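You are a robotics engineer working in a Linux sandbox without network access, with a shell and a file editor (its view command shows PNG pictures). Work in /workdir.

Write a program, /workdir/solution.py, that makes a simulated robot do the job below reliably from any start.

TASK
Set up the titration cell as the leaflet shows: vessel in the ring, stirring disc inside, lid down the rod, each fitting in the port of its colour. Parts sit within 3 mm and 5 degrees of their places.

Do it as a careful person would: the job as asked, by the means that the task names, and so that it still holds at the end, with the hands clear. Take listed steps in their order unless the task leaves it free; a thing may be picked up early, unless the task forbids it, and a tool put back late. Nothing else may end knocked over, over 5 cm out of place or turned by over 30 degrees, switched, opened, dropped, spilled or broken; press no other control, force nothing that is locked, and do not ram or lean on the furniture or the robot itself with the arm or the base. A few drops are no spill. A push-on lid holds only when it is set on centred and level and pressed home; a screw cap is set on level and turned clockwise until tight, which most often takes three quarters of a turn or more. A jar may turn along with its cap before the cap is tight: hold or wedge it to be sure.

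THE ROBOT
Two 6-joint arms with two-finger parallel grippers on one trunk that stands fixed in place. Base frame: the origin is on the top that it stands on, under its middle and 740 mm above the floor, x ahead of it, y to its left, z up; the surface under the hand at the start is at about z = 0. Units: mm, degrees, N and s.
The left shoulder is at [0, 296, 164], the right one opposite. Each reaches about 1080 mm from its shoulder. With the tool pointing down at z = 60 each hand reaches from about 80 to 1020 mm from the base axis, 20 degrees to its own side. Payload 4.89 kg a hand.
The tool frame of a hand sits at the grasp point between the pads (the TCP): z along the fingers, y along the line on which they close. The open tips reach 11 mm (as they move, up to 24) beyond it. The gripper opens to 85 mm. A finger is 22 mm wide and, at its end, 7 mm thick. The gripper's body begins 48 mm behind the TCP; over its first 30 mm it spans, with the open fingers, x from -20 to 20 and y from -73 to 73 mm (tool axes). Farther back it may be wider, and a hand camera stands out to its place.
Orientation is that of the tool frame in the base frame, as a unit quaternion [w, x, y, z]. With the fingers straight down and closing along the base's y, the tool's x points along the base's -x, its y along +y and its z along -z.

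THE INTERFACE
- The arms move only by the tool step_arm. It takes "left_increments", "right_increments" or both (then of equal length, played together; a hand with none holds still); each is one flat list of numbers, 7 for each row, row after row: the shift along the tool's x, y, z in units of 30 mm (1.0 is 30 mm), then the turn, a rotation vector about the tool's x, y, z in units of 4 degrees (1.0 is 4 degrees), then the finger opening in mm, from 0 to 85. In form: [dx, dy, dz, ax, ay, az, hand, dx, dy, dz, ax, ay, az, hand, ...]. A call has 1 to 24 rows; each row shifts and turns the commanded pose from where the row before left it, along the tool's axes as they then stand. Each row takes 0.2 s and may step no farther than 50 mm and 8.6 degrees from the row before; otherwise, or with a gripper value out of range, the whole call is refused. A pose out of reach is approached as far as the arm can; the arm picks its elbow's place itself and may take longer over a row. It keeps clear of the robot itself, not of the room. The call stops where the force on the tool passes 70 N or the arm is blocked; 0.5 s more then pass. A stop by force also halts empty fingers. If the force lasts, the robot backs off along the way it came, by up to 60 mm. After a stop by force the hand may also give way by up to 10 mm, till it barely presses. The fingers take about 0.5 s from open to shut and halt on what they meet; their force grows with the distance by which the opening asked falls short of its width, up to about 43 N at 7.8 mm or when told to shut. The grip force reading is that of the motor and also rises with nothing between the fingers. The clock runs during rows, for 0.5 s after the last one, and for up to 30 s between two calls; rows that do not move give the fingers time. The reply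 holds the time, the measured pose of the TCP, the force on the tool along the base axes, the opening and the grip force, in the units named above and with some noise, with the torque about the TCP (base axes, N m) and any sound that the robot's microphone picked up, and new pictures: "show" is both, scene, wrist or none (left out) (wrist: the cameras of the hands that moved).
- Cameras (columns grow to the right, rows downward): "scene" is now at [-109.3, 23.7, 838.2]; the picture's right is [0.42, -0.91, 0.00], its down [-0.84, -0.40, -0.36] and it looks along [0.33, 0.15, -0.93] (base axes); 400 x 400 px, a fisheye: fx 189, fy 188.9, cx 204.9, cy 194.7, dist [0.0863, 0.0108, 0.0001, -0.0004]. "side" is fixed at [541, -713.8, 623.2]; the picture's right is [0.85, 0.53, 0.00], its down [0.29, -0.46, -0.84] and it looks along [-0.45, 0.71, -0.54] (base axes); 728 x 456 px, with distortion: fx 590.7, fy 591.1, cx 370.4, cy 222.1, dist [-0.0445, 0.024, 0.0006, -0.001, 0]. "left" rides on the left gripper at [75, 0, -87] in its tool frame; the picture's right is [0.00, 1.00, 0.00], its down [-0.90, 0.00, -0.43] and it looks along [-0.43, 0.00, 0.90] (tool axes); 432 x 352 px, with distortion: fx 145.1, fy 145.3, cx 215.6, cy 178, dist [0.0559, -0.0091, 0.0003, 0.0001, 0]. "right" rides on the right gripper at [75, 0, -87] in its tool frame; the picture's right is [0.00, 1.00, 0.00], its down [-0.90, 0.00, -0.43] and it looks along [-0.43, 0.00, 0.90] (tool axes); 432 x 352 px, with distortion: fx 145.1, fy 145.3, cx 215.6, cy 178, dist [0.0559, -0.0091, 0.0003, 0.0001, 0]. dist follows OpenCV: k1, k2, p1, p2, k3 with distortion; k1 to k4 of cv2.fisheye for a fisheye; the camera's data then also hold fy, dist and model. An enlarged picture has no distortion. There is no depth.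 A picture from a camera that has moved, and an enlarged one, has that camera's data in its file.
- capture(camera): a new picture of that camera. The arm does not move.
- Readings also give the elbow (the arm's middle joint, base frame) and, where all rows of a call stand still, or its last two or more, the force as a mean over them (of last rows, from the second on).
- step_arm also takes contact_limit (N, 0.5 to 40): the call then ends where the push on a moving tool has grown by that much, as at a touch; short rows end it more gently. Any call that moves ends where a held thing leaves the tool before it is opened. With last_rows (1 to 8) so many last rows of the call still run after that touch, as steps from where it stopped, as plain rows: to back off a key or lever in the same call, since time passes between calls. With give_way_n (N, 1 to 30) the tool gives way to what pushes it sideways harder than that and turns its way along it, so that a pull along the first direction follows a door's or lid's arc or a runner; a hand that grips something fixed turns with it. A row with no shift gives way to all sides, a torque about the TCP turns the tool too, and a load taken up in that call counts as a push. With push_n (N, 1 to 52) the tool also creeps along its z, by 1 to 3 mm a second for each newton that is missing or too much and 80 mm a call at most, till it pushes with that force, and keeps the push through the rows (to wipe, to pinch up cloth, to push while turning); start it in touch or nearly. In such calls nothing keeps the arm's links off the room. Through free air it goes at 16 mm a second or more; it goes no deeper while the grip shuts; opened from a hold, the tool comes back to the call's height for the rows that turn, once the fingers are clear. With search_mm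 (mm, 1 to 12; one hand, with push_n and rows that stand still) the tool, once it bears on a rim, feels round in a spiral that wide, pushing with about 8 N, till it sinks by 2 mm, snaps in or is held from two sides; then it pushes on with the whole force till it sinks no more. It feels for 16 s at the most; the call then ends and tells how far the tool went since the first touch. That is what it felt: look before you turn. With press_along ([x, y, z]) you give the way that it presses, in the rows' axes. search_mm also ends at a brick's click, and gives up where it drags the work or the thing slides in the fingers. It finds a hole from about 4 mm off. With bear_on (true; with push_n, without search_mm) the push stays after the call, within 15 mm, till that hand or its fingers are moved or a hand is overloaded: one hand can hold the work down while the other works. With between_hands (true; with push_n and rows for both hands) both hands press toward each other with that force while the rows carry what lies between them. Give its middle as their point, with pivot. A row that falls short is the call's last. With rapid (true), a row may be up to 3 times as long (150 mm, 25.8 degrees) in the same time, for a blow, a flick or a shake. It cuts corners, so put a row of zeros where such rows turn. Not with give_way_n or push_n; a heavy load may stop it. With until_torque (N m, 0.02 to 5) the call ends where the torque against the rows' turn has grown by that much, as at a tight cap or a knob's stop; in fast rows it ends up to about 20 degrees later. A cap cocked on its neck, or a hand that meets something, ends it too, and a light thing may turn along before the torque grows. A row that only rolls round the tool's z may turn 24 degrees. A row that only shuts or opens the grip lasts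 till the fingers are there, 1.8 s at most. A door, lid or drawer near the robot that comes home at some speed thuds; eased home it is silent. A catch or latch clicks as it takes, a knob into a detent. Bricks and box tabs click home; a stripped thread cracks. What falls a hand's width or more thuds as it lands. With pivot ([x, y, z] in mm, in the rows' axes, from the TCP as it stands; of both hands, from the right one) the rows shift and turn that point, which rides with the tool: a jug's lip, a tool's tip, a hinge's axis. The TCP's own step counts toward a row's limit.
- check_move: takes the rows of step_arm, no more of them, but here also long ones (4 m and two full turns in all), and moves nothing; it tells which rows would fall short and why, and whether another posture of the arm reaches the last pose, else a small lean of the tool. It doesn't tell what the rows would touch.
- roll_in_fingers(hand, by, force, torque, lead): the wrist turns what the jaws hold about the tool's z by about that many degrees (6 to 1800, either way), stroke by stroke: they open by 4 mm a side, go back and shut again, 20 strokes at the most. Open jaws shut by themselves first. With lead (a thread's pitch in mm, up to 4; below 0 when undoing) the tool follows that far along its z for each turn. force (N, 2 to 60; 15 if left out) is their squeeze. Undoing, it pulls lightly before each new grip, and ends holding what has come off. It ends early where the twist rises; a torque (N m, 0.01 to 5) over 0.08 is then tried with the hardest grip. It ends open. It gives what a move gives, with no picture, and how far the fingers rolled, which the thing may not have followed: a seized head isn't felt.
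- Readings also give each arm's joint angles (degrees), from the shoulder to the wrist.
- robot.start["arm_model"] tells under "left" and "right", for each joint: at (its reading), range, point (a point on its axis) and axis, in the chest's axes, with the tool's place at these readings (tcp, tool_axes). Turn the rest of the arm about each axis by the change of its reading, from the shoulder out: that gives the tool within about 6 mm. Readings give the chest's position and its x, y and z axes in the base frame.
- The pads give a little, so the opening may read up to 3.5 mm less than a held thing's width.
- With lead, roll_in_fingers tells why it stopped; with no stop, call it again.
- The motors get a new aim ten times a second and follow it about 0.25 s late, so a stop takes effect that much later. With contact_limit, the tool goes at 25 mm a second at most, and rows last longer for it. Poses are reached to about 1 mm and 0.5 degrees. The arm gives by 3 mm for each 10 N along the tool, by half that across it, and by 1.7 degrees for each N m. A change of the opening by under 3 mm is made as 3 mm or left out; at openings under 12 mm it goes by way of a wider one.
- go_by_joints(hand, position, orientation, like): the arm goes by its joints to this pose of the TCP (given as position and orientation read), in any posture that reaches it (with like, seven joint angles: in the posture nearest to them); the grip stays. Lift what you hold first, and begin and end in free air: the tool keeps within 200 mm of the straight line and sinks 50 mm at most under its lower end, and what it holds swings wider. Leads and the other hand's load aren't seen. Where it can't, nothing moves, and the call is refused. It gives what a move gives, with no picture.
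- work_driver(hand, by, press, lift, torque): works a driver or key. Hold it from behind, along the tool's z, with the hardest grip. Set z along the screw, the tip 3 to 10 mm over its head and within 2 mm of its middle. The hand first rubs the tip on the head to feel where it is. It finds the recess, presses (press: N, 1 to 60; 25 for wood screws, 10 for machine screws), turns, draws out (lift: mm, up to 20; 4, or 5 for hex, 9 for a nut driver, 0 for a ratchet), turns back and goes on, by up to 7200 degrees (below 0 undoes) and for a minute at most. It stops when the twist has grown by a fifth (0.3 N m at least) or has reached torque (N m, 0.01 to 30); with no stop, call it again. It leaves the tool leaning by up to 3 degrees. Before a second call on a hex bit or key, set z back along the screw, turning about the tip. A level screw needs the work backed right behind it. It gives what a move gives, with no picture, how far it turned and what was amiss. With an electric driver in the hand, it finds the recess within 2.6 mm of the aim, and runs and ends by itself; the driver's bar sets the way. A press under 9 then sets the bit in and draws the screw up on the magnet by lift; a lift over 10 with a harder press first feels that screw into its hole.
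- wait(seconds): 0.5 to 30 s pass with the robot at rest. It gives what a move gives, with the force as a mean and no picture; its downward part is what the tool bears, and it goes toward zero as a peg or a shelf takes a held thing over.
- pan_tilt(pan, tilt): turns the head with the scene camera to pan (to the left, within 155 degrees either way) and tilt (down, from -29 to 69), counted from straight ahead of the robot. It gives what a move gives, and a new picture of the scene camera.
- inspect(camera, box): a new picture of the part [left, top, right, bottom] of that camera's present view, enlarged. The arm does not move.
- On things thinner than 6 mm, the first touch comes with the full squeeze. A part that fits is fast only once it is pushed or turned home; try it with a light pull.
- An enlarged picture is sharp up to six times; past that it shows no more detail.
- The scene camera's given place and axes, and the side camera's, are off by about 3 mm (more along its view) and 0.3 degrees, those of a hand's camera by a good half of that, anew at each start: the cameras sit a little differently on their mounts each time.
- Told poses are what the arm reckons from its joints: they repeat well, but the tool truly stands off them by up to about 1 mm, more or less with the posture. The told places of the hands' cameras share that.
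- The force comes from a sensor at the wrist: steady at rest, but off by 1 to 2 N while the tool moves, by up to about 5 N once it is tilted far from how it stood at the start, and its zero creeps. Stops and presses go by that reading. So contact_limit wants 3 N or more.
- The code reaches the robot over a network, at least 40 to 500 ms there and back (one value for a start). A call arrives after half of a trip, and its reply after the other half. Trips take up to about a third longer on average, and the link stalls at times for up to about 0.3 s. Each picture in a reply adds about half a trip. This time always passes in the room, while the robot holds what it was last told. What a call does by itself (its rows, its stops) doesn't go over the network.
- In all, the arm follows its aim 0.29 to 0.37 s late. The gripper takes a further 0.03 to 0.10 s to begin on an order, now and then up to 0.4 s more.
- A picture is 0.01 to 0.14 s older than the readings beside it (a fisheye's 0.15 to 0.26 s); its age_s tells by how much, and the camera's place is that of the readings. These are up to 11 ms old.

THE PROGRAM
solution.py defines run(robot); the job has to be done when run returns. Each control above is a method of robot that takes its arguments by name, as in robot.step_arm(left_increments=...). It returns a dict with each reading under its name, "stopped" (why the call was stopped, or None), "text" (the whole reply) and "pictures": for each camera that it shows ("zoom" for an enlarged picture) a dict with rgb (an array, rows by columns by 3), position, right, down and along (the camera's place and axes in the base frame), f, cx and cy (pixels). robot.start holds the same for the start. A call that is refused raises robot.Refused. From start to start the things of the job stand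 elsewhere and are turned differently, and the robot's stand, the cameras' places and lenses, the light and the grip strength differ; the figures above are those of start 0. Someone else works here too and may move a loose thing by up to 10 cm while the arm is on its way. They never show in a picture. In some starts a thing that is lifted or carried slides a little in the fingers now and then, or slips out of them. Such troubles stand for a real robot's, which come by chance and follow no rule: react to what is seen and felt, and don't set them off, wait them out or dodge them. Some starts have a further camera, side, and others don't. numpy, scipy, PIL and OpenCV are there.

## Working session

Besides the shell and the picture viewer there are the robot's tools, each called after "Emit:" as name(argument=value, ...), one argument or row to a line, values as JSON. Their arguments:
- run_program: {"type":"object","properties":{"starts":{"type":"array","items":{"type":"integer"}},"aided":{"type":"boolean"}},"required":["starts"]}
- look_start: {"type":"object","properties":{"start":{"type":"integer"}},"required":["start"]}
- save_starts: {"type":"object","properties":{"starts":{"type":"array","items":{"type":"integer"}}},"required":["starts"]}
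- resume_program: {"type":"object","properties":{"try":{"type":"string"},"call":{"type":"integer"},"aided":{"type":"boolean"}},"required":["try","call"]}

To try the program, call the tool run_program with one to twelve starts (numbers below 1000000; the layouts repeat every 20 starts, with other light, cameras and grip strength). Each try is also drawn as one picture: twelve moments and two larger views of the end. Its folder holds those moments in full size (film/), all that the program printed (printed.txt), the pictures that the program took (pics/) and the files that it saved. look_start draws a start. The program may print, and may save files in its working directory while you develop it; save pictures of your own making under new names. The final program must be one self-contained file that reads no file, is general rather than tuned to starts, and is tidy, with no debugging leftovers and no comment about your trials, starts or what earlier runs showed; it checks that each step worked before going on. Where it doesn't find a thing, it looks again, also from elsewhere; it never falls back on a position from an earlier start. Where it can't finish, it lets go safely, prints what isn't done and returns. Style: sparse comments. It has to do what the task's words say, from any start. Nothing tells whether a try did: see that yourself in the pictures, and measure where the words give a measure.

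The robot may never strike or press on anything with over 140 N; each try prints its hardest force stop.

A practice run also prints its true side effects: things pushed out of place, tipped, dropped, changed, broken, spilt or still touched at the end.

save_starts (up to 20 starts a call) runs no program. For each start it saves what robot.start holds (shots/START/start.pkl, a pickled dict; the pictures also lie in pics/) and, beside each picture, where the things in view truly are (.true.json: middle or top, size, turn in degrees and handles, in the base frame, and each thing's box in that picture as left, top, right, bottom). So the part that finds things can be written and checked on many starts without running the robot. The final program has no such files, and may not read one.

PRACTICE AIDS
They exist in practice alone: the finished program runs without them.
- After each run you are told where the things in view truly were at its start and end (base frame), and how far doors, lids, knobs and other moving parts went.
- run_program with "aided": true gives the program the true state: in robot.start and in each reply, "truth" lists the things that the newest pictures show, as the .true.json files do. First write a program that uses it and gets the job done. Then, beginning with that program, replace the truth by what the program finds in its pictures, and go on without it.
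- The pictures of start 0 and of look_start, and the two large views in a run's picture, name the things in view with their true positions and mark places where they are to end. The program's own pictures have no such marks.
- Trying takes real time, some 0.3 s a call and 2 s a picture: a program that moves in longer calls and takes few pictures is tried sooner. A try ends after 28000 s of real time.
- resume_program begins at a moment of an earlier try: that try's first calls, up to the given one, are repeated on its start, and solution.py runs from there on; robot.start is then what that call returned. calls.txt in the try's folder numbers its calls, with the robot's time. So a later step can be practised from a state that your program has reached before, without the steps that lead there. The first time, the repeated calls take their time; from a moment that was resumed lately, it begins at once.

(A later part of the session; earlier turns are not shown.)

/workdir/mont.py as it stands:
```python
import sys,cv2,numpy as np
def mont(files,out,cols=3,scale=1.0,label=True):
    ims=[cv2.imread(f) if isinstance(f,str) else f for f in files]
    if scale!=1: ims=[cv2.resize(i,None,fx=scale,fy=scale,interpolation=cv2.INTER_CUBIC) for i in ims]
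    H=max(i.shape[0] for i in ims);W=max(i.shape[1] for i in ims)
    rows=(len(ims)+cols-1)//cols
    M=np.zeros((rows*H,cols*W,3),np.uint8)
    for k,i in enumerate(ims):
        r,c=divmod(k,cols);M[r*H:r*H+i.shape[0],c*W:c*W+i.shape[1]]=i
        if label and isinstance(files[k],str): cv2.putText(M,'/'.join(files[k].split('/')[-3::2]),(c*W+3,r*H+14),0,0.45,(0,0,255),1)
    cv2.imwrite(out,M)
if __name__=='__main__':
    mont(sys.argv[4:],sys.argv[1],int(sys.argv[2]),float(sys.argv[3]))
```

```bash
cd /workdir && cat src/d_arm.py
```

```text
# -------------------------------------------------------------------- arms

DOWN = pitch(180)
ROLL_LIMIT = 160
YIELD_PER_NEWTON = 0.3
LENS_PLACE = (75, 0, -87)
WRIST_ASIDE = 133
BLIND_SWING = 12    # how far outward an arm may turn without knowing what stands by its foot
FINEST = 4          # pixels to the mm; the models are not finer than that


def clearance(tool, opening, points):
    """The least distance between the hand and the points."""
    low, high = hand_boxes(opening).transpose(1, 0, 2)
    local = apply(inv(tool), points)[:, None]
    outside = np.maximum(low - local, local - high)
    return (norm(np.maximum(outside, 0), axis=2) + np.minimum(outside.max(2), 0)).min(initial=99)


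def lowest_of_hand(tool, opening):
    return tool[2, 3] + (hand_boxes(opening) * tool[2, :3]).min(1).sum(1).min()


class Arm:
    """An arm with its gripper and camera. aim is the pose commanded, tool the one measured.

    While it holds a part, held is that part's pose in the tool frame.
    """

    def __init__(self, robot, side):
        self.robot, self.side = robot, side
        self.sign = 1 if side == 'left' else -1
        self.foot = np.array(robot.start['arm_model'][side]['point'][0][:2])
        self.read(robot.start)
        self.aim, self.grip = self.tool, 85.0
        self.lens = robot.start['pictures'][side]
        self.mount = inv(self.tool) @ camera_pose(self.lens)
        self.correction, self.white = np.eye(4), np.ones(3, np.float32)
        self.offsets, self.swing_limit = [], BLIND_SWING
        self.part = self.held = None

    def read(self, reply):
        w, x, y, z = reply[self.side + '_orientation']
        self.tool = pose(reply[self.side + '_position'],
                         Rotation.from_quat([x, y, z, w]).as_rotvec(degrees=True))
        self.opening = reply[self.side + '_opening']
        self.force = np.array(reply[self.side + '_wrist_force'])

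    def wrist_offset(self, T):
        return apply(T, (0, 0, -242))[:2] - self.foot

    def swing_at(self, T):
        """How far the arm is turned outward on its foot with the tool at T."""
        x, y = self.wrist_offset(T)
        aside = np.arcsin(min(1, WRIST_ASIDE / np.hypot(x, y)))
        return np.degrees(self.sign * np.arctan2(y, x) + aside)

    def roll_at(self, T):
        """The last joint's angle with the tool at T."""
        axis = np.cross(T[:3, 2], spin(self.sign * self.swing_at(T))[:3, 1])
        return np.degrees(np.arctan2(-self.sign * axis @ T[:3, 1], -axis @ T[:3, 0]))

    def mind(self, points):
        """Limits the swing so that the shoulder, which juts out inward, stays off the points."""
        x, y = (points[:, :2] - self.foot).T
        girth = np.sqrt(80 ** 2 - np.clip(164 - points[:, 2], 0, 80) ** 2)
        away = np.maximum(np.hypot(x, y), 81)
        limits = 90 + np.degrees(self.sign * np.arctan2(y, x) - np.arcsin(girth / away))
        in_sweep = (girth > 0) & (away < np.hypot(220, girth))
        self.swing_limit = max(BLIND_SWING, limits[in_sweep].min(initial=90) - 2)

    def eased(self, T):
        """T, shifted as far as it takes to give the wrist room and keep the swing in its limit."""
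        inward = -self.sign * spin(self.sign * self.swing_limit)[:2, 1]
        offset = self.wrist_offset(T)
        wrist = offset + inward * max(0, WRIST_ASIDE - inward @ offset)
        return pose((*wrist * max(1, 220 / norm(wrist)) - offset, 0)) @ T

    def upright(self, place, roll):
        """Fingers down at about this place, with the last joint at about this angle."""
        T = self.eased(pose(place) @ DOWN)
        return T @ spin(self.sign * (self.roll_at(T) - roll))

    def rows(self, start, goal, pace, turn_pace=8.3):
        """Increments along a straight line, rolling the way round that the last joint allows."""
        shift = goal[:3, 3] - start[:3, 3]
        swing = unit(np.cross(start[:3, 2], goal[:3, 2])) * angle_between(start[:3, 2], goal[:3, 2])

        def on_the_way(share, twist):
            T = pose(turn=share * swing) @ start @ spin(share * twist)
            T[:3, 3] = start[:3, 3] + share * shift
            return T

        unrolled = on_the_way(1, 0)
        twist = heading_of(inv(unrolled) @ goal)
        roll = self.roll_at(start)
        roll += wrap(self.roll_at(unrolled) - roll) - self.sign * twist
        if abs(roll) > 180:
            twist += 360 * self.sign * np.sign(roll)
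        count = 1 + int(max(norm(shift) / pace, np.hypot(twist, norm(swing)) / turn_pace))
        poses = [on_the_way(i / count, twist) for i in range(count + 1)]
        steps = [inv(a) @ b for a, b in zip(poses, poses[1:])]
        return [[*step[:3, 3] / 30, *turn_of(step) / 4, self.grip] for step in steps]

    def increments(self, rows):
        return {self.side + '_increments': [float(value) for row in rows for value in row]}

    def play(self, rows, **options):
        for first in range(0, len(rows), 24):
            reply = self.robot.step_arm(**self.increments(rows[first:first + 24]), **options)
            self.read(reply)
            if reply['stopped']:
                break
        return reply['stopped']

    def rest(self, count):
        return [[0] * 6 + [self.grip]] * count

    def reaches(self, *poses):
        path = (self.aim,) + poses
        rows = [row for a, b in zip(path, path[1:]) for row in self.rows(a, b, 200, 60)]
        return 'every row is in reach' in self.robot.check_move(**self.increments(rows))['text']

    def go(self, goal, pace=40, touch=None):
        """Moves to the goal. With touch (N) it stops at a contact, and tells whether it did."""
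        options = {'contact_limit': touch} if touch else {}
        for _ in range(2):
            stopped = self.play(self.rows(self.aim, goal, pace) + self.rest(1), **options)
            miss = inv(goal) @ self.tool
            arrived = not stopped and norm(miss[:3, 3]) < 4 and norm(turn_of(miss)) < 3
            loaded = not stopped and norm(self.force) > 6
            if loaded:
                self.aim = goal
            else:
                self.aim = goal @ pose(0.3 * miss[:3, 3], 0.3 * turn_of(miss)) if arrived else self.tool
            self.check_load()
            if arrived or (touch and (stopped or loaded)):
                return not arrived
            if stopped or loaded:
                break
        raise Trouble(f'the {self.side} arm did not get where it was going')

    def press(self, force, search=None):
        """Pushes straight down, feeling round for a hole if asked to, and eases off again."""
        options = {'search_mm': search} if search else {}
        self.play(self.rest(5), push_n=force, press_along=(-self.tool[2, :3]).tolist(), **options)
        self.aim = self.tool
        if not search:
            self.aim = rise(-YIELD_PER_NEWTON * force) @ self.tool
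            self.go(self.tool)
        self.check_load()

        self.grip = float(opening)
        self.play(self.rest(2))

    def take(self, part, T):
        self.set_grip(part.width + 5)
        held = inv(self.tool) @ T
        held[1, 3] = 0
        self.set_grip(0)
        if abs(self.opening - part.width + 0.7) > 3:
            self.set_grip(part.gape)
            raise Trouble('the fingers did not close on it')
        self.part, self.held = part, held

    def release(self, opening):
        self.part = self.held = None
        self.set_grip(opening)

    def check_load(self):
        if self.part and self.opening < self.part.width - 5:
            self.release(self.part.gape)
            raise Trouble('it slipped out of the fingers')

    def lowest(self, T):
        """The height of the lowest point of hand and load with the tool at T."""
        low = lowest_of_hand(T, 0)
        return min(low, apply(T @ self.held, self.part.shape.skin)[:, 2].min()) if self.part else low

    def picture(self, points):
        """An enlarged picture that shows these points."""
        lens = self.lens
        c = apply(inv(self.tool @ self.mount), points)
        rays = np.clip(c / np.maximum(c[:, 2:], 1.0), -1.5, 1.5)
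        rays[:, 2] = 1
        matrix = np.array([[lens['f'], 0, lens['cx']], [0, lens['f'], lens['cy']], [0, 0, 1]])
        uv = cv2.projectPoints(rays, np.zeros(3), np.zeros(3), matrix, lens['dist'])[0][:, 0]
        size = np.array(lens['rgb'].shape[1::-1])
        margin = np.maximum(10, (lens['f'] * size / (FINEST * c[:, 2].mean()) - np.ptp(uv, axis=0)) / 2)
        low = np.clip(uv.min(0) - margin, 0, size - 40)
        high = np.clip(uv.max(0) + margin, low + 40, size)
        box = [int(value) for value in (*low, *high)]
        picture = self.robot.inspect(camera=self.side, box=box)['pictures']['zoom']
        # The told places of camera and tool differ by a steady offset; the tool's counts.
        self.offsets.append(picture['position'] - apply(self.tool, LENS_PLACE))
        return dict(picture, position=picture['position'] - np.median(self.offsets, 0))

    def view(self, shape, T):
        return View(self.picture(apply(T, shape.skin)), self)
```

```bash
cd /workdir && sed -n 1,330p src/e_job.py
```

```text
# --------------------------------------------------------------------- job

SEEN = 0.4          # the grade from which a fit counts as a sighting
STANDOFF = 45
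TOUCH = 5
RACK_BELOW = np.vstack([circle(22, z, 12) for z in range(-70, -5, 12)])
LEANS = (0, 10, -10, 20, -20, 30, -30, 40, -40, 45, -45)


def resting_poses(part, fallen):
    """The ways a part may stand, or else lie, as poses about the origin."""
    if part is LID:
        return [rise(20 if fallen else 26) @ spin(a) @ pose((0, ROD, 0)) for a in range(0, 360, 15)]
    lying = [spin(a) @ rise(part.width / 2 + 2) @ pitch(90) @ rise(-part.shape.middle[2])
             for a in range(0, 360, 20)]
    if part is DISC:
        return [rise(6)] + lying[:9:2]
    if fallen:
        return lying
    return [rise(RACK_TOP if part in FITTINGS else 6)]


def in_rack(part, T):
    return part in FITTINGS and tilt_of(T) < 20


def visible_shape(part, T):
    return part.socketed if in_rack(part, T) else part.shape


def spread_of(part, T):
    """How far a rough sighting may be off."""
    if in_rack(part, T):
        return 3, 3, 1, 1, 1, 0
    return (3, 3, 3, 12, 12, 12) if part is DISC else (4, 4, 4, 8, 8, 6)


def settled(part, T):
    """T without what the fit cannot tell: a slight tilt, and a round part's turn."""
    middle, axis = apply(T, part.shape.middle), T[:3, 2]
    if part is DISC and axis[2] < 0:
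        axis = -axis
    tilt = angle_between(UP, axis)
    if tilt < (12 if part is DISC else 4):
        tilt = 0
    heading = heading_of(T) if part is LID else 0
    return pose(middle, unit(np.cross(UP, axis)) * tilt) @ spin(heading) @ pose(-part.shape.middle)


class Job:
    """Keeps what is known of the scene: the cell's pose, and sightings of the loose parts."""

    def __init__(self, robot):
        self.left, self.right = Arm(robot, 'left'), Arm(robot, 'right')
        self.refused = robot.Refused
        self.active, self.calibrated = None, []
        self.cell, self.seated = None, []
        self.sightings, self.homes, self.blocked = {}, {}, []
        self.ceiling = ROD_TOP + 15

    # ------------------------------------------------------------ moving

    def above(self, arm, T):
        """T, raised until hand and load pass over everything on the table."""
        return rise(max(0, self.ceiling - arm.lowest(T))) @ T

    def travel(self, arm, goal):
        lifted = self.above(arm, arm.aim)
        if lifted[2, 3] > arm.aim[2, 3] + 2:
            arm.go(lifted, 25)
        arm.go(self.above(arm, goal))

    def approach(self, arm, goal):
        self.travel(arm, goal)
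        if arm.go(goal, 5, TOUCH):
            raise Trouble('something is in the way')

    def park(self, arm):
        self.travel(arm, pose((540, 385 * arm.sign, 450)) @ DOWN)

    def use(self, arm):
        """Gives the table to this arm, and calibrates its camera the first time."""
        if self.active is not arm:
            self.park(self.right if arm is self.left else self.left)
            self.active = arm
        if arm not in self.calibrated:
            self.travel(arm, pose((330, 130 * arm.sign, 330)) @ DOWN)
            table = np.median(arm.picture(circle(240, 0, 12, 290, 130 * arm.sign))['rgb'], (0, 1))
            arm.white = (table / table.mean()).astype(np.float32)
            self.calibrate(arm)
            self.calibrated.append(arm)
        return arm

    # ------------------------------------------------------------ seeing

    def survey(self, arm, lanes, x=330):
        arm.swing_limit, views = BLIND_SWING, []
        for y in lanes:
            self.travel(arm, arm.eased(pose((x, y * arm.sign, 330)) @ DOWN))
            views.append(View(arm.picture(circle(240, 0, 12, x - 40, y * arm.sign)), arm))
        return views

    def look(self, arm, shape, T, roll=0, back=0, aside=60):
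        """Two close views of a thing, from either side."""
        over = arm.upright(apply(T, shape.middle), roll)
        stations = [over @ pose((-back, side, 0)) for side in (aside, -aside)]
        shift = max((arm.eased(S)[:3, 3] - S[:3, 3] for S in stations), key=norm)
        views = []
        for station in stations:
            self.travel(arm, arm.eased(pose(shift) @ station))
            views.append(arm.view(shape, T))
        return views

    def cell_shape(self, painted=False):
        """What shows best of the cell: the stand, or once it is on, the lid."""
        shapes = [part.shape.shifted(part.seat[:3, 3]) for part in self.seated if part is not DISC]
        shapes = shapes[1:] if LID in self.seated else [STAND] + shapes
        return Shape(sum((s.walls for s in shapes), []), sum((s.rings for s in shapes), []),
                     shapes[0].paint if painted else [], shapes[0].middle)

    def cell_guesses(self, arm):
        """Where to look for the cell: where last seen, then wherever a survey shows it."""
        if self.cell is not None:
            yield self.cell
        shape = self.cell_shape(painted=True)
        rests = [spin(a) for a in range(0, 360, 20)]
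        for x in (330, 300, 220, 430):
            views = self.survey(arm, (140, 0, -140) if x == 330 else (210, 80, -50, -180), x)
            found = [(None, 0)]
            for T in candidates(shape, rests, views, lambda places: 1, keep=4):
                seen = showing(views, apply(T, shape.middle))
                T = fit(shape, T, seen, (3, 3, 2, 0, 0, 8))[0]
                found.append(fit(shape, best_heading(shape, T, seen), seen, (1, 1, 2, 0, 0, 3)))
            T, value = max(found, key=lambda f: f[1])
            if value > SEEN / 2:
                yield pose((*T[:2, 3], 0)) @ spin(heading_of(T))
        raise Trouble('the stand is not to be found')

    def find_cell(self, arm, roll=0, back=55, aside=60, hiders=()):
        shape = self.cell_shape().behind(hiders)
        for guess in self.cell_guesses(arm):
            views = self.look(arm, shape, guess, roll, back, aside)
            T, value = fit(shape, guess, views, (3, 3, 0, 0, 0, 3))
            if min(grade(shape, T, [view]) for view in views) > 0.8 * SEEN and value > SEEN:
                self.cell = T
                return views

    def calibrate(self, arm):
        """Finds how the camera sits on the hand, from views all round the cell."""
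        shape = self.cell_shape()
        for guess in self.cell_guesses(arm):
            views = []
            for roll, height in ((-135, 200), (-45, 250), (45, 200), (135, 250)):
                self.travel(arm, arm.upright(guess[:3, 3] + height * UP, roll))
                views.append(arm.view(shape, guess))
            fits = [fit(shape, guess, [view], (5, 5, 4, 0, 0, 3))[0] for view in views]
            place = np.mean([T[:3, 3] for T in fits], 0) * (1, 1, 0)
            turn = np.median([heading_of(inv(guess) @ T) for T in fits])
            shift = np.mean([(place - T[:3, 3]) @ view.camera[:3, :3]
                             for T, view in zip(fits, views)], 0)
            for view in views:
                view.camera = view.camera @ pose(shift)
            T = refine(shape, pose(place) @ spin(heading_of(guess) + turn), views, pose(place),
                       (3, 3, 0, 0, 0, 3), mount=(2, 2, 2, 0.3, 0.3, 0.3))
            if min(grade(shape, T, [view]) for view in views) > SEEN:
                self.cell, arm.correction = T, inv(views[0].told) @ views[0].camera
                return

    def scan(self, part, views, fallen):
        """The likeliest poses of a loose part in the views of a survey."""
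        def allowed(places):
            return norm(places[:, :2] - self.cell[:2, 3], axis=1) > 50

        rests = resting_poses(part, fallen)
        shape = visible_shape(part, rests[0])
        found = [fit(shape, T, showing(views, apply(T, shape.middle)), spread_of(part, T))
                 for T in candidates(shape, rests, views, allowed)]
        poses = []
        for T, value in sorted(found, key=lambda f: -f[1]):
            if value > 0.1 and all(norm(apply(T, shape.middle) - apply(U, shape.middle)) > 15
                                   for U in poses):
                poses.append(T)
        return poses[:2]

    def part_guesses(self, part):
        """Where to look for a part and with which arm: where last seen, then ever wider."""
        arms = (self.right, self.left) if part in FITTINGS else (self.left, self.right)
        for T in self.sightings.get(part, []):
            near = T[1, 3] * arms[0].sign > -200
            yield self.use(arms[0] if near else arms[1]), T
        fellows = [p for p in PARTS if p not in self.seated and (p in FITTINGS) == (part in FITTINGS)]
        own_side, across = (-10, 110, 230, 350), (460, 320, 190, 60, -70, -200)
        for arm, x, lanes in ((arms[0], 330, own_side), (arms[0], 260, across),
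                              (arms[0], 430, across), (arms[1], 330, own_side)):
            views = self.survey(self.use(arm), lanes, x)
            for fellow in fellows:
                self.sightings[fellow] = self.scan(fellow, views, fallen=False)
            fellows = [part]
            for T in self.sightings[part]:
                yield arm, T
            for T in self.scan(part, views, fallen=True):
                yield arm, T
        raise Trouble('it is not to be found')

    def locate(self, part):
        for arm, guess in self.part_guesses(part):
            arm.mind(self.obstacles([]))
            shape = visible_shape(part, guess)
            views = self.look(arm, shape, guess)
            guesses = [guess]
            if part is DISC:
                guesses += [pose(apply(guess, shape.middle)) @ spin(a) @ pitch(tilt) @ rise(-5)
                            for tilt, step in ((0, 360), (35, 60), (90, 90))
                            for a in range(0, 360 if tilt < 90 else 180, step)]
            T, value = best_fit(shape, guesses, views, spread_of(part, guess))
            if value > (0.6 if part is DISC else SEEN):
                self.sightings[part] = [settled(part, T)]
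                return arm, views

    def sight_load(self, arm):
        """Measures how the part sits in the fingers, in case it has slid."""
        part = arm.part
        views = [arm.view(part.shaded, arm.tool @ arm.held)]
        T = arm.tool @ arm.held
        frame = T @ rise(part.pinch) @ spin(np.degrees(np.arctan2(-arm.held[1, 0], arm.held[1, 1])))
        tilt, turn = 0 if part is DISC else 6, 4 if part is LID else 0
        best = fit(part.shaded, T, views, (0.4, 0, 0.4, 0, 0.3, 0), frame)[1]
        # One view tells little about depth, so a freer fit has to be clearly better.
        for across, margin in ((0.3, 0.05 if part is LID else 0.12), (3, 0.15)):
            slid, value = fit(part.shaded, T, views, (across, 0, 4, 0, tilt, turn), frame)
            if value > max(best + margin, SEEN):
                best, arm.held = value, inv(arm.tool) @ slid

    def offset_from_seat(self, arm, part):
        """Where the part is seen, relative to its seat; None if it is not seen there."""
        own = part.shape.shifted(part.seat[:3, 3])
        back, aside = (75, 22) if part is DISC else (55, 60)
        views = self.find_cell(arm, np.clip(arm.roll_at(arm.aim), -120, 120), back, aside, own.walls)
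        others = [] if part is DISC else self.cell_shape().shifted(-part.seat[:3, 3]).walls
        shape = (part.socketed if part in FITTINGS else part.shape).behind(others)
        seat = self.cell @ part.seat
        if part is DISC:
            guesses = [seat] + [seat @ pose(place) for place in circle(11, 0, 6)]
            T, value = best_fit(shape, guesses, views, (4, 4, 1, 0, 0, 0))
        else:
            T, value = best_fit(shape, [seat, seat @ rise(9)], views, (2, 2, 4, 2, 2, 2))
        return inv(seat) @ T if value > SEEN else None

    # ---------------------------------------------------------- planning

    def obstacles(self, without, near=None):
        clouds = [apply(self.cell, np.vstack([STAND_BASE, STAND.skin]))] + self.blocked
        clouds += [apply(T, RACK_BELOW) for part, T in self.homes.items() if in_rack(part, T)]
        for part in PARTS:
            if part in self.seated and part not in without:
                clouds.append(apply(self.cell @ part.seat, part.shape.skin))
            elif part not in without:
                clouds += [apply(T, part.shape.skin) for T in self.sightings.get(part, [])[:1]]
        points = np.vstack(clouds)
        return points if near is None else points[norm(points - near, axis=1) < 200]

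    def strain(self, arm, tool):
        """A cost for an awkward posture; infinite for one that the arm cannot take."""
        roll, tilt = abs(arm.roll_at(tool)), angle_between(tool[:3, 2], -UP)
        wrist_height = apply(tool, (0, 0, -242))[2]
        cramp = np.interp(wrist_height, (272, 317, 442), (252, 228, 195)) - norm(arm.wrist_offset(tool))
        if roll > ROLL_LIMIT or tilt > 52 or cramp > 25 or arm.swing_at(tool) > arm.swing_limit:
            return np.inf
        return roll / 100 + tilt / 40 + max(0, cramp + 5) / 4

    def seat_pose(self, part, held, turn):
        """The tool's pose with the part at its seat, or as near as the finger tips allow."""
        tool = self.cell @ part.seat @ rise(part.drop) @ spin(turn) @ inv(held)
        floor = LID_TOP + 1 if part in FITTINGS else 0
        return rise(max(0, floor - lowest_of_hand(tool, part.width))) @ tool

    def seat_turns(self, arm, part, held):
        """The turns about the seat's axis that leave the hand room, best first."""
        points = self.obstacles([part, VESSEL, LID], apply(self.cell, part.seat[:3, 3]))
        options = []
        for turn in [0] if part is LID else range(0, 360, 15):
            tool = self.seat_pose(part, held, turn)
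            room = min(clearance(rise(up) @ tool, part.width + part.slack, points) for up in (0, 20))
            cost = self.strain(arm, tool) + max(0, 8 - room)
            if room > 0.5 and np.isfinite(cost):
                options.append((cost, turn))
        return [turn for _, turn in sorted(options)]

    def plan_grasp(self, arm, part):
        T = self.sightings[part][0]
        skin = apply(T, part.shape.skin)
        points = np.vstack([self.obstacles([part], T[:3, 3]), skin])
        floor = T[2, 3] if in_rack(part, T) else max(skin[:, 2].min(), 0)
        if part is LID:
            turns = {side + off: abs(off) / 10 + (side == 90)
                     for side in (90, 270) for off in (0, 15, -15, 30, -30)}
        else:
            turns = dict.fromkeys(range(0, 360, 15), 0)
        options = []
        for turn, cost_of_turn in turns.items():
            for lean in LEANS + ((60, -60, 90, -90) if part is DISC else ()):
                tool = T @ part.hold(turn, lean)
                low = min(lowest_of_hand(tool, opening) for opening in (part.width, part.gape))
                tool = rise(max(0, floor + 2 - low)) @ tool
                tool = tool @ pose((0, (inv(tool) @ T)[1, 3], 0))
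                bite = part.bite(inv(tool) @ T)
                cost = self.strain(arm, tool) + cost_of_turn + 0.8 * max(0, 7 - bite)
                if bite < 3 or np.isinf(cost):
                    continue
                room = min(clearance(tool @ rise(-back), part.gape, points) for back in (0, 20, 40))
                if room > 1:
                    options.append((cost + max(0, 7 - room) + min(abs(lean), 45) / 8, tool))
        for _, tool in sorted(options, key=lambda option: option[0])[:40]:
            if part is DISC or self.seat_turns(arm, part, inv(tool) @ T):
                if arm.reaches(self.above(arm, tool @ rise(-STANDOFF)), tool @ rise(-STANDOFF), tool):
                    return tool
        raise Trouble('there is no way to take hold of it')

    # ---------------------------------------------------------- handling

    def pick(self, part):
        arm, views = self.locate(part)
        T = self.sightings[part][0]
        tool = self.plan_grasp(arm, part)
        shape, held = visible_shape(part, T), inv(tool) @ T
        arm.grip = part.gape
        self.approach(arm, tool @ rise(-STANDOFF))
        view = arm.view(shape, T)
        if fit(shape, T, [view], (1.5, 1.5, 1, 2, 2, 1))[1] < 0.8 * SEEN:
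            raise Trouble('it has been moved')
```

```bash
cd /workdir && sed -n 331,800p src/e_job.py
```

```text
        T = fit(shape, T, views + [view], (1, 1, 1, 0, 0, 0))[0]
        if arm.go(T @ inv(held), 4, TOUCH):
            tips = [(0, y * (part.gape / 2 + 4), finger_reach(part.gape)) for y in (-1, 1)]
            arm.go(arm.tool @ rise(-1.5), touch=TOUCH)
            if part.bite(inv(arm.tool) @ T) < 3:
                self.blocked.append(apply(arm.tool, tips))
                arm.go(arm.aim @ rise(-STANDOFF), 10)
                raise Trouble('a finger met something')
        arm.take(part, T)
        self.sightings[part], self.blocked = [T], []
        self.homes.setdefault(part, T)
        arm.go(rise(part.entry + 8 if in_rack(part, T) else 25) @ arm.aim, 10)

    def set_down(self, arm, goal):
        """Lowers the hand to about the goal, till it or its load bears, and lets go."""
        part = arm.part
        self.approach(arm, rise(12) @ goal)
        arm.go(rise(-10) @ goal, 2, TOUCH)
        arm.go(rise(0.5) @ arm.tool)
        self.sightings[part] = [arm.tool @ arm.held]
        arm.release(part.gape)
        arm.go(arm.aim @ rise(-STANDOFF), 10)

    def lay_flat(self, arm, lean):
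        """Lays a disc that is held askew where the vessel stood, to be taken afresh."""
        spot = self.homes[VESSEL][:3, 3]
        points = self.obstacles([DISC], spot)
        options = []
        for heading in range(0, 360, 15):
            tool = spin(heading) @ DOWN @ pitch(-np.clip(lean, -42, 42))
            tool = pose((*spot[:2] - apply(tool @ arm.held, DISC.shape.middle)[:2], 0)) @ tool
            tool = rise(spot[2] - arm.lowest(tool)) @ tool
            room = min(clearance(rise(up) @ tool, DISC.gape, points) for up in (0, 25, 50))
            cost = self.strain(arm, tool) + max(0, 15 - room)
            if room > 1 and np.isfinite(cost):
                options.append((cost, tool))
        for _, tool in sorted(options, key=lambda option: option[0]):
            if arm.reaches(self.above(arm, tool), tool):
                return self.set_down(arm, tool)
        raise Trouble('there is no room to lay it flat')

    def lower(self, arm, part, goal):
        """Lowers the part until it bears; tells how far it stayed above its seat."""
        if part is DISC:
            arm.go(goal, 2, TOUCH)
        elif arm.go(rise(1.5) @ goal, 2, 14):
            if part is PLUG:
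                arm.press(25)
        elif not arm.go(rise(-7) @ goal, 1, 4):
            raise Trouble('its seat is not under it')
        return arm.tool[2, 3] - goal[2, 3]

    def insert(self, arm, part):
        self.travel(arm, arm.upright(arm.aim[:3, 3], np.clip(arm.roll_at(arm.aim), -150, 150)))
        self.sight_load(arm)
        lean = np.degrees(np.arctan2(*arm.held[::2, 2][:2] * np.sign(arm.held[2, 2] + 1e-6)))
        if part is DISC and abs(lean) > 6:
            return self.lay_flat(arm, lean)
        turns = self.seat_turns(arm, part, arm.held)
        roll = arm.roll_at(self.seat_pose(part, arm.held, turns[0])) if turns else 0
        self.find_cell(arm, np.clip(roll, -135, 135))
        for turn in self.seat_turns(arm, part, arm.held):
            goal = self.seat_pose(part, arm.held, turn)
            if arm.reaches(self.above(arm, goal), goal):
                break
        else:
            self.put_back(arm)
            raise Trouble('it could not be brought to its seat as it was held')
        hover = rise(part.entry - part.drop + 7)
        self.approach(arm, hover @ goal)
        self.sight_load(arm)
        shape = self.cell_shape()
        view = arm.view(shape, self.cell)
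        if len(view.outline(shape, self.cell)[0]) > 0.3 * len(shape.edges):
            if fit(shape, self.cell, [view], (1.5, 1.5, 0, 0, 0, 1))[1] < 0.7 * SEEN:
                raise Trouble('the stand has been moved')
            self.cell = fit(shape, self.cell, [view], (0.6, 0.6, 0, 0, 0, 0.3))[0]
        goal = self.seat_pose(part, arm.held, turn)
        arm.go(hover @ goal, 2, TOUCH)
        near_enough = {DISC: 10, PLUG: 7}.get(part, 4)
        if self.lower(arm, part, goal) > near_enough:
            if part is DISC:
                raise Trouble('the fingers met the vessel')
            arm.press(8, search=4)
            goal[:2, 3] = arm.tool[:2, 3]
            if self.lower(arm, part, goal) > near_enough:
                raise Trouble('it does not go into its seat')
        self.ceiling = max(self.ceiling, part.seat[2, 3] + part.top + 15)
        arm.release(part.width + part.slack)
        if part is DISC:
            arm.set_grip(15)
        arm.go(arm.aim @ rise(-35), 8)

    def put_back(self, arm):
        self.set_down(arm, self.sightings[arm.part][0] @ inv(arm.held))

    def press_home(self, arm, part, height):
        """Presses on the top of a fitting with the shut fingers."""
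        top = apply(self.cell @ part.seat, (part.top + finger_reach(0)) * UP)
        points = self.obstacles([part, VESSEL, LID], top)
        tools = [arm.upright(top, roll) for roll in range(-150, 151, 15)]
        tool = max(tools, key=lambda T: min(clearance(T, 0, points), 12) - self.strain(arm, T))
        arm.grip = 0.0
        self.approach(arm, rise(height + 8) @ tool)
        arm.go(rise(-5) @ tool, 2, TOUCH)
        arm.press(45 if part is PLUG else 20)
        arm.grip = 0.0
        arm.go(rise(30) @ arm.aim, 10)
        arm.set_grip(60)

    def confirm(self, arm, part):
        """Whether the part is seen in its seat; a fitting that stands proud is pressed home."""
        offset = self.offset_from_seat(arm, part)
        if offset is None:
            return False
        if part is DISC:
            return True
        centred = norm(offset[:2, 3]) < 3.5 and tilt_of(offset) < 6
        if centred and part in FITTINGS and (part is PLUG or offset[2, 3] > 2):
            self.press_home(arm, part, offset[2, 3])
            offset = self.offset_from_seat(arm, part)
            if offset is None or offset[2, 3] > 3:
                raise Trouble('it does not go home')
        self.sightings[part] = [self.cell @ part.seat @ offset]
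        return centred and offset[2, 3] < 3

    def install(self, part):
        """Does whichever stage is due, until the part is seen in its seat."""
        for _ in range(16):
            try:
                if self.active.part:
                    self.insert(self.active, part)
                elif part in self.homes and self.confirm(self.active, part):
                    self.seated.append(part)
                    return True
                else:
                    self.pick(part)
            except (Trouble, self.refused) as trouble:
                print(f'{part.name}: {trouble}')
        return False

    def assemble(self):
        for arm in (self.left, self.right):
            arm.go(rise(max(0, 330 - arm.aim[2, 3])) @ arm.aim)
        self.use(self.left)
        for part in PARTS:
            if not self.install(part):
                return

    def withdraw(self, arm):
        if arm.part:
            self.put_back(arm)
        self.park(arm)


def run(robot):
    job = Job(robot)
    for stage in (job.assemble, lambda: job.withdraw(job.left), lambda: job.withdraw(job.right)):
        try:
            stage()
        except (Trouble, robot.Refused) as trouble:
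            print(trouble)
    missing = [part.name for part in PARTS if part not in job.seated]
    print('Not done: ' + ', '.join(missing) if missing else 'The cell is set up.')
```

```bash
cd /workdir && cat dev/hook.py && cat dev/rv.py && cat dev/sum.py && cat dev/t9.py dev/t10.py && ls runs | tail -20
```

```text
# ---- development logging (not part of the final program)
import pickle as _pickle, sys as _sys, time as _time, traceback as _tb
np.set_printoptions(precision=1, suppress=True, linewidth=170)
_LOG = {'views': [], 'fits': []}
_STATE = {'truth': {}, 'time': 0, 'n': 0, 'calls': 0}
def _vec(T): return np.r_[T[:3, 3], turn_of(T)]
def _say(*a): print(f"[{_STATE['calls']:3d} {_STATE['time']:5.0f}]", *a)
_view_init = View.__init__
def _init(self, picture, arm):
    _view_init(self, picture, arm)
    self.raw = picture['rgb']; self.n = len(_LOG['views'])
    _LOG['views'].append(dict(picture={k: v for k, v in picture.items() if k != 'rgb'}, png=cv2.imencode('.png', picture['rgb'])[1],
        correction=arm.correction, white=arm.white, tool=arm.tool, opening=arm.opening, part=arm.part and arm.part.name, held=arm.held,
        side=arm.side, caller=[f.name for f in _tb.extract_stack()[-6:-1]], call=_STATE['calls']))
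View.__init__ = _init
_fit = fit
def fit(shape, T, views, spread, frame=None):
    F, g = _fit(shape, T, views, spread, frame)
    who = _sys._getframe(1)
    while who.f_code.co_name.startswith('<') or who.f_code.co_name == 'best_fit': who = who.f_back
    name = who.f_code.co_name
    _LOG['fits'].append(dict(who=name, shape=(shape.walls, shape.rings, shape.paint, shape.middle, shape.hiders), T0=T, T=F, g=g, spread=spread, frame=frame,
        views=[v.n for v in views], cameras=[v.camera for v in views], load=[bool(v.load and v.load[0] is shape) for v in views]))
    d = inv(frame) @ F @ inv(T) @ frame if frame is not None else None
    if name not in ('scan', 'cell_guesses', 'calibrate', 'offset_from_seat') and not (name == 'locate' and shape is DISC.shape):
        _say(f"  fit#{len(_LOG['fits'])-1} {name} v{[v.n for v in views]} g{g:.2f}", 'at', F[:3, 3], f'tilt {tilt_of(F):.1f} hd {heading_of(F):.1f}', 'moved',
             _vec(d) if d is not None else apply(F, shape.middle) - apply(T, shape.middle))
    return F, g
def _wrap(cls, name, show):
    old = getattr(cls, name)
    def new(self, *a, **k):
        t = _time.process_time()
        r = old(self, *a, **k)
        s = show(self, r, *a, **k)
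        if s is not None: _say(name, s, f'({_time.process_time()-t:.1f}s)')
        return r
    setattr(cls, name, new)
_wrap(Job, 'calibrate', lambda s, r, arm: f'{arm.side} {_vec(arm.correction).round(2).tolist()} cell {_vec(s.cell)}')
_wrap(Job, 'scan', lambda s, r, part, views, fallen: f'{part.name} {fallen} ' + ' '.join(f"{T[:3,3]} g{[f['g'] for f in _LOG['fits'] if f['T'] is T][0]:.2f}" for T in r))
_wrap(Job, 'locate', lambda s, r, part: f'{part.name} {_vec(s.sightings[part][0])} g{max(f["g"] for f in _LOG["fits"] if f["views"] == [v.n for v in r[1]]):.2f} #{len(_LOG["fits"])-1}')
_wrap(Job, 'plan_grasp', lambda s, r, arm, part: f'{part.name} tool {r[:3,3]} tilt {angle_between(r[:3,2],-UP):.0f} lean {angle_between(r[:3,2],-s.sightings[part][0][:3,2]):.0f} roll {arm.roll_at(r):.0f} swing {arm.swing_at(r):.0f}/{arm.swing_limit:.0f}')
_wrap(Job, 'lower', lambda s, r, arm, part, goal: f'{part.name} left {r:.1f} xy {arm.tool[:2,3]-goal[:2,3]} F {_STATE.get(arm.side)}')
_wrap(Job, 'offset_from_seat', lambda s, r, arm, part: f'{part.name} {None if r is None else _vec(r)} g{max(f["g"] for f in _LOG["fits"][-7:] if f["who"] == "offset_from_seat"):.2f} #{len(_LOG["fits"])-1}')
_wrap(Arm, 'take', lambda s, r, part, T: f'{part.name} opening {s.opening} held {_vec(s.held)}')
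_wrap(Arm, 'play', lambda s, r, rows, **k: f'{r[:70].replace("the force on the tool changed by as much","TOUCH")} {({a: b for a, b in k.items() if a != "press_along"})} at {s.tool[:3,3]} F {_STATE.get(s.side)}' if r else None)
_wrap(Arm, 'reaches', lambda s, r, *p: None if r else _STATE['text'][:200].replace('\n', ' '))
_wrap(Arm, '__init__', lambda s, r, *a: _STATE.setdefault('arms', []).append(s))
class _Spy:
    def __init__(self, robot): self._robot = robot; self.start = robot.start; self.Refused = robot.Refused
    def __getattr__(self, name):
        def call(**k):
            r = getattr(self._robot, name)(**k)
            _STATE['calls'] += 1; _STATE['time'] = r.get('time', _STATE['time']); _STATE['text'] = r.get('text')
            for side in ('left', 'right'):
                if side + '_wrist_force' in r: _STATE[side] = r[side + '_wrist_force']
            for line in (r.get('text') or '').split('\n'):
                if line.startswith(('sound', 'heard')): _say('SOUND', line)
            t = r.get('truth')
            if t:
                for x in (t['things'] if isinstance(t, dict) else t):
                    c = np.array(x['centre'], float); tag = 'base'
                    for arm in _STATE.get('arms', []):
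                        if arm.part and arm.part.name in x['name'] and arm.side + '_position' in r:
                            w, i, j, k_ = r[arm.side + '_orientation']
                            c = Rotation.from_quat([i, j, k_, w]).inv().apply(c - r[arm.side + '_position']); tag = 'HAND'
                        elif arm.part and arm.part.name in x['name']: tag = None
                    if tag is None: continue
                    old = _STATE['truth'].get(x['name'])
                    if old is None or old[2] != tag or norm(old[0] - c) > 1.6 or abs(old[1] - x['tilt']) > 1.5:
                        if old is not None: _say('      truth', x['name'], tag, c, x['yaw'], x['tilt'])
                        _STATE['truth'][x['name']] = (c, x['tilt'], tag)
            return r
        return call
_run = run
def run(robot):
    try: _run(_Spy(robot))
    finally:
        _pickle.dump(_LOG, open('log.pkl', 'wb'))
        print('views', len(_LOG['views']), 'cpu', round(_time.process_time()))
"""Replay helpers: rv.py RUN fit-numbers... draws overlays"""
import sys,pickle,glob,types; sys.path.insert(0,'.')
from mont import mont
import numpy as np, cv2
np.set_printoptions(precision=2, suppress=True, linewidth=170)
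exec(''.join(open(f).read() for f in sorted(glob.glob('src/*.py'))))
BY={p.name:p for p in PARTS}
def vec(T): return np.r_[T[:3,3],turn_of(T)]
def log(run):
    return pickle.load(open(sorted(glob.glob(f'runs/{run}*/log.pkl') or glob.glob(f'runs/*_start{run}/log.pkl'))[-1],'rb'))
def getview(L,n):
    d=L['views'][n]; pic=dict(d['picture']); pic['rgb']=cv2.imdecode(d['png'],1)
    arm=types.SimpleNamespace(correction=d['correction'],white=d['white'],tool=d['tool'],opening=d['opening'],part=BY.get(d['part']),held=d['held'])
    v=View(pic,arm); v.raw=pic['rgb']; v.d=d; return v
def getfit(L,k):
    f=dict(L['fits'][k]); f['shape']=Shape(*f['shape']); V=[getview(L,n) for n in f['views']]
    for v,l in zip(V,f['load']):
        if l: f['shape']=v.load[0]
    f['V']=V; return f
def overlay(v,items,s=1.5,crop=None,text=None):
    im=cv2.resize(v.raw[...,::-1],None,fx=s,fy=s,interpolation=cv2.INTER_CUBIC); U=[]
    for shape,T in items:
        P,_=v.outline(shape,T)
        for u in (v.project(P)+.5)*s-.5: cv2.circle(im,(int(round(u[0])),int(round(u[1]))),1,(255,0,255),-1); U.append(u)
    if crop and len(U):
        U=np.array(U); c=(U.min(0)+U.max(0))/2; im=cv2.getRectSubPix(im,(crop,crop),tuple(c))
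    if text: cv2.putText(im,text,(4,16),0,.55,(0,0,255),2)
    return im
if __name__=='__main__':
    ims=[]
    for a in sys.argv[1:]:
        run,ks=a.split(':'); L=log(run)
        for k in ks.split(','):
            if k[0]=='v': ims.append(overlay(getview(L,int(k[1:])),[],1.2,text=f'{run} {k}')); continue
            f=getfit(L,int(k))
            for v,n in list(zip(f['V'],f['views']))[-2:]: ims.append(overlay(v,[(f['shape'],f['T'])],1.2,text=f"{run} #{k} v{n} {f['who']} {f['g']:.2f}"))
    mont(ims,'v/a.png',min(4,len(ims)) if len(ims)!=6 else 3)
"""sum.py RUN...: short account of runs"""
import sys,glob,re
for a in sys.argv[1:]:
  for d in sorted(glob.glob(f'runs/{a}*')):
    print('==',d)
    for l in open(d+'/printed.txt'):
        l=l.rstrip()
        if not l.startswith('[') or 'SOUND' in l: print('  !!',l[:200])
        elif ' offset_from_seat ' in l or ' lower ' in l: print('  ',re.sub(r' \(\d.*s\)$','',l)[:150])
exec(open('dev/rv.py').read().split("if __name__")[0])
for run in sys.argv[1:]:
    L=log(run)
    for n,d in enumerate(L['views']):
        M=inv(d['tool'])@camera_pose(d['picture'])
        print(n,d['side'],d['call'],'/'.join(d['caller'][-3:]),M[:3,3],'tool',d['tool'][:3,3],round(heading_of(d['tool']@DOWN)),d['picture'].get('age_s'))
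exec(open('dev/rv.py').read().split("if __name__")[0])
L=log(sys.argv[1])
for k,f in enumerate(L['fits']):
    if len(sys.argv)<3 or f['who'] in sys.argv[2:]: print(k,f['who'],f['views'],round(f['g'],2),f['T'][:3,3],round(heading_of(f['T'])),round(tilt_of(f['T'])))
015_start18
016_start18
017_start18
018_start18
019_start18
020_start18
021_start2
022_start18
022_start2
023_start0
023_start1
023_start11
023_start14
023_start17
023_start9
024_start11
025_start0
025_start1
025_start11
025_start9
```

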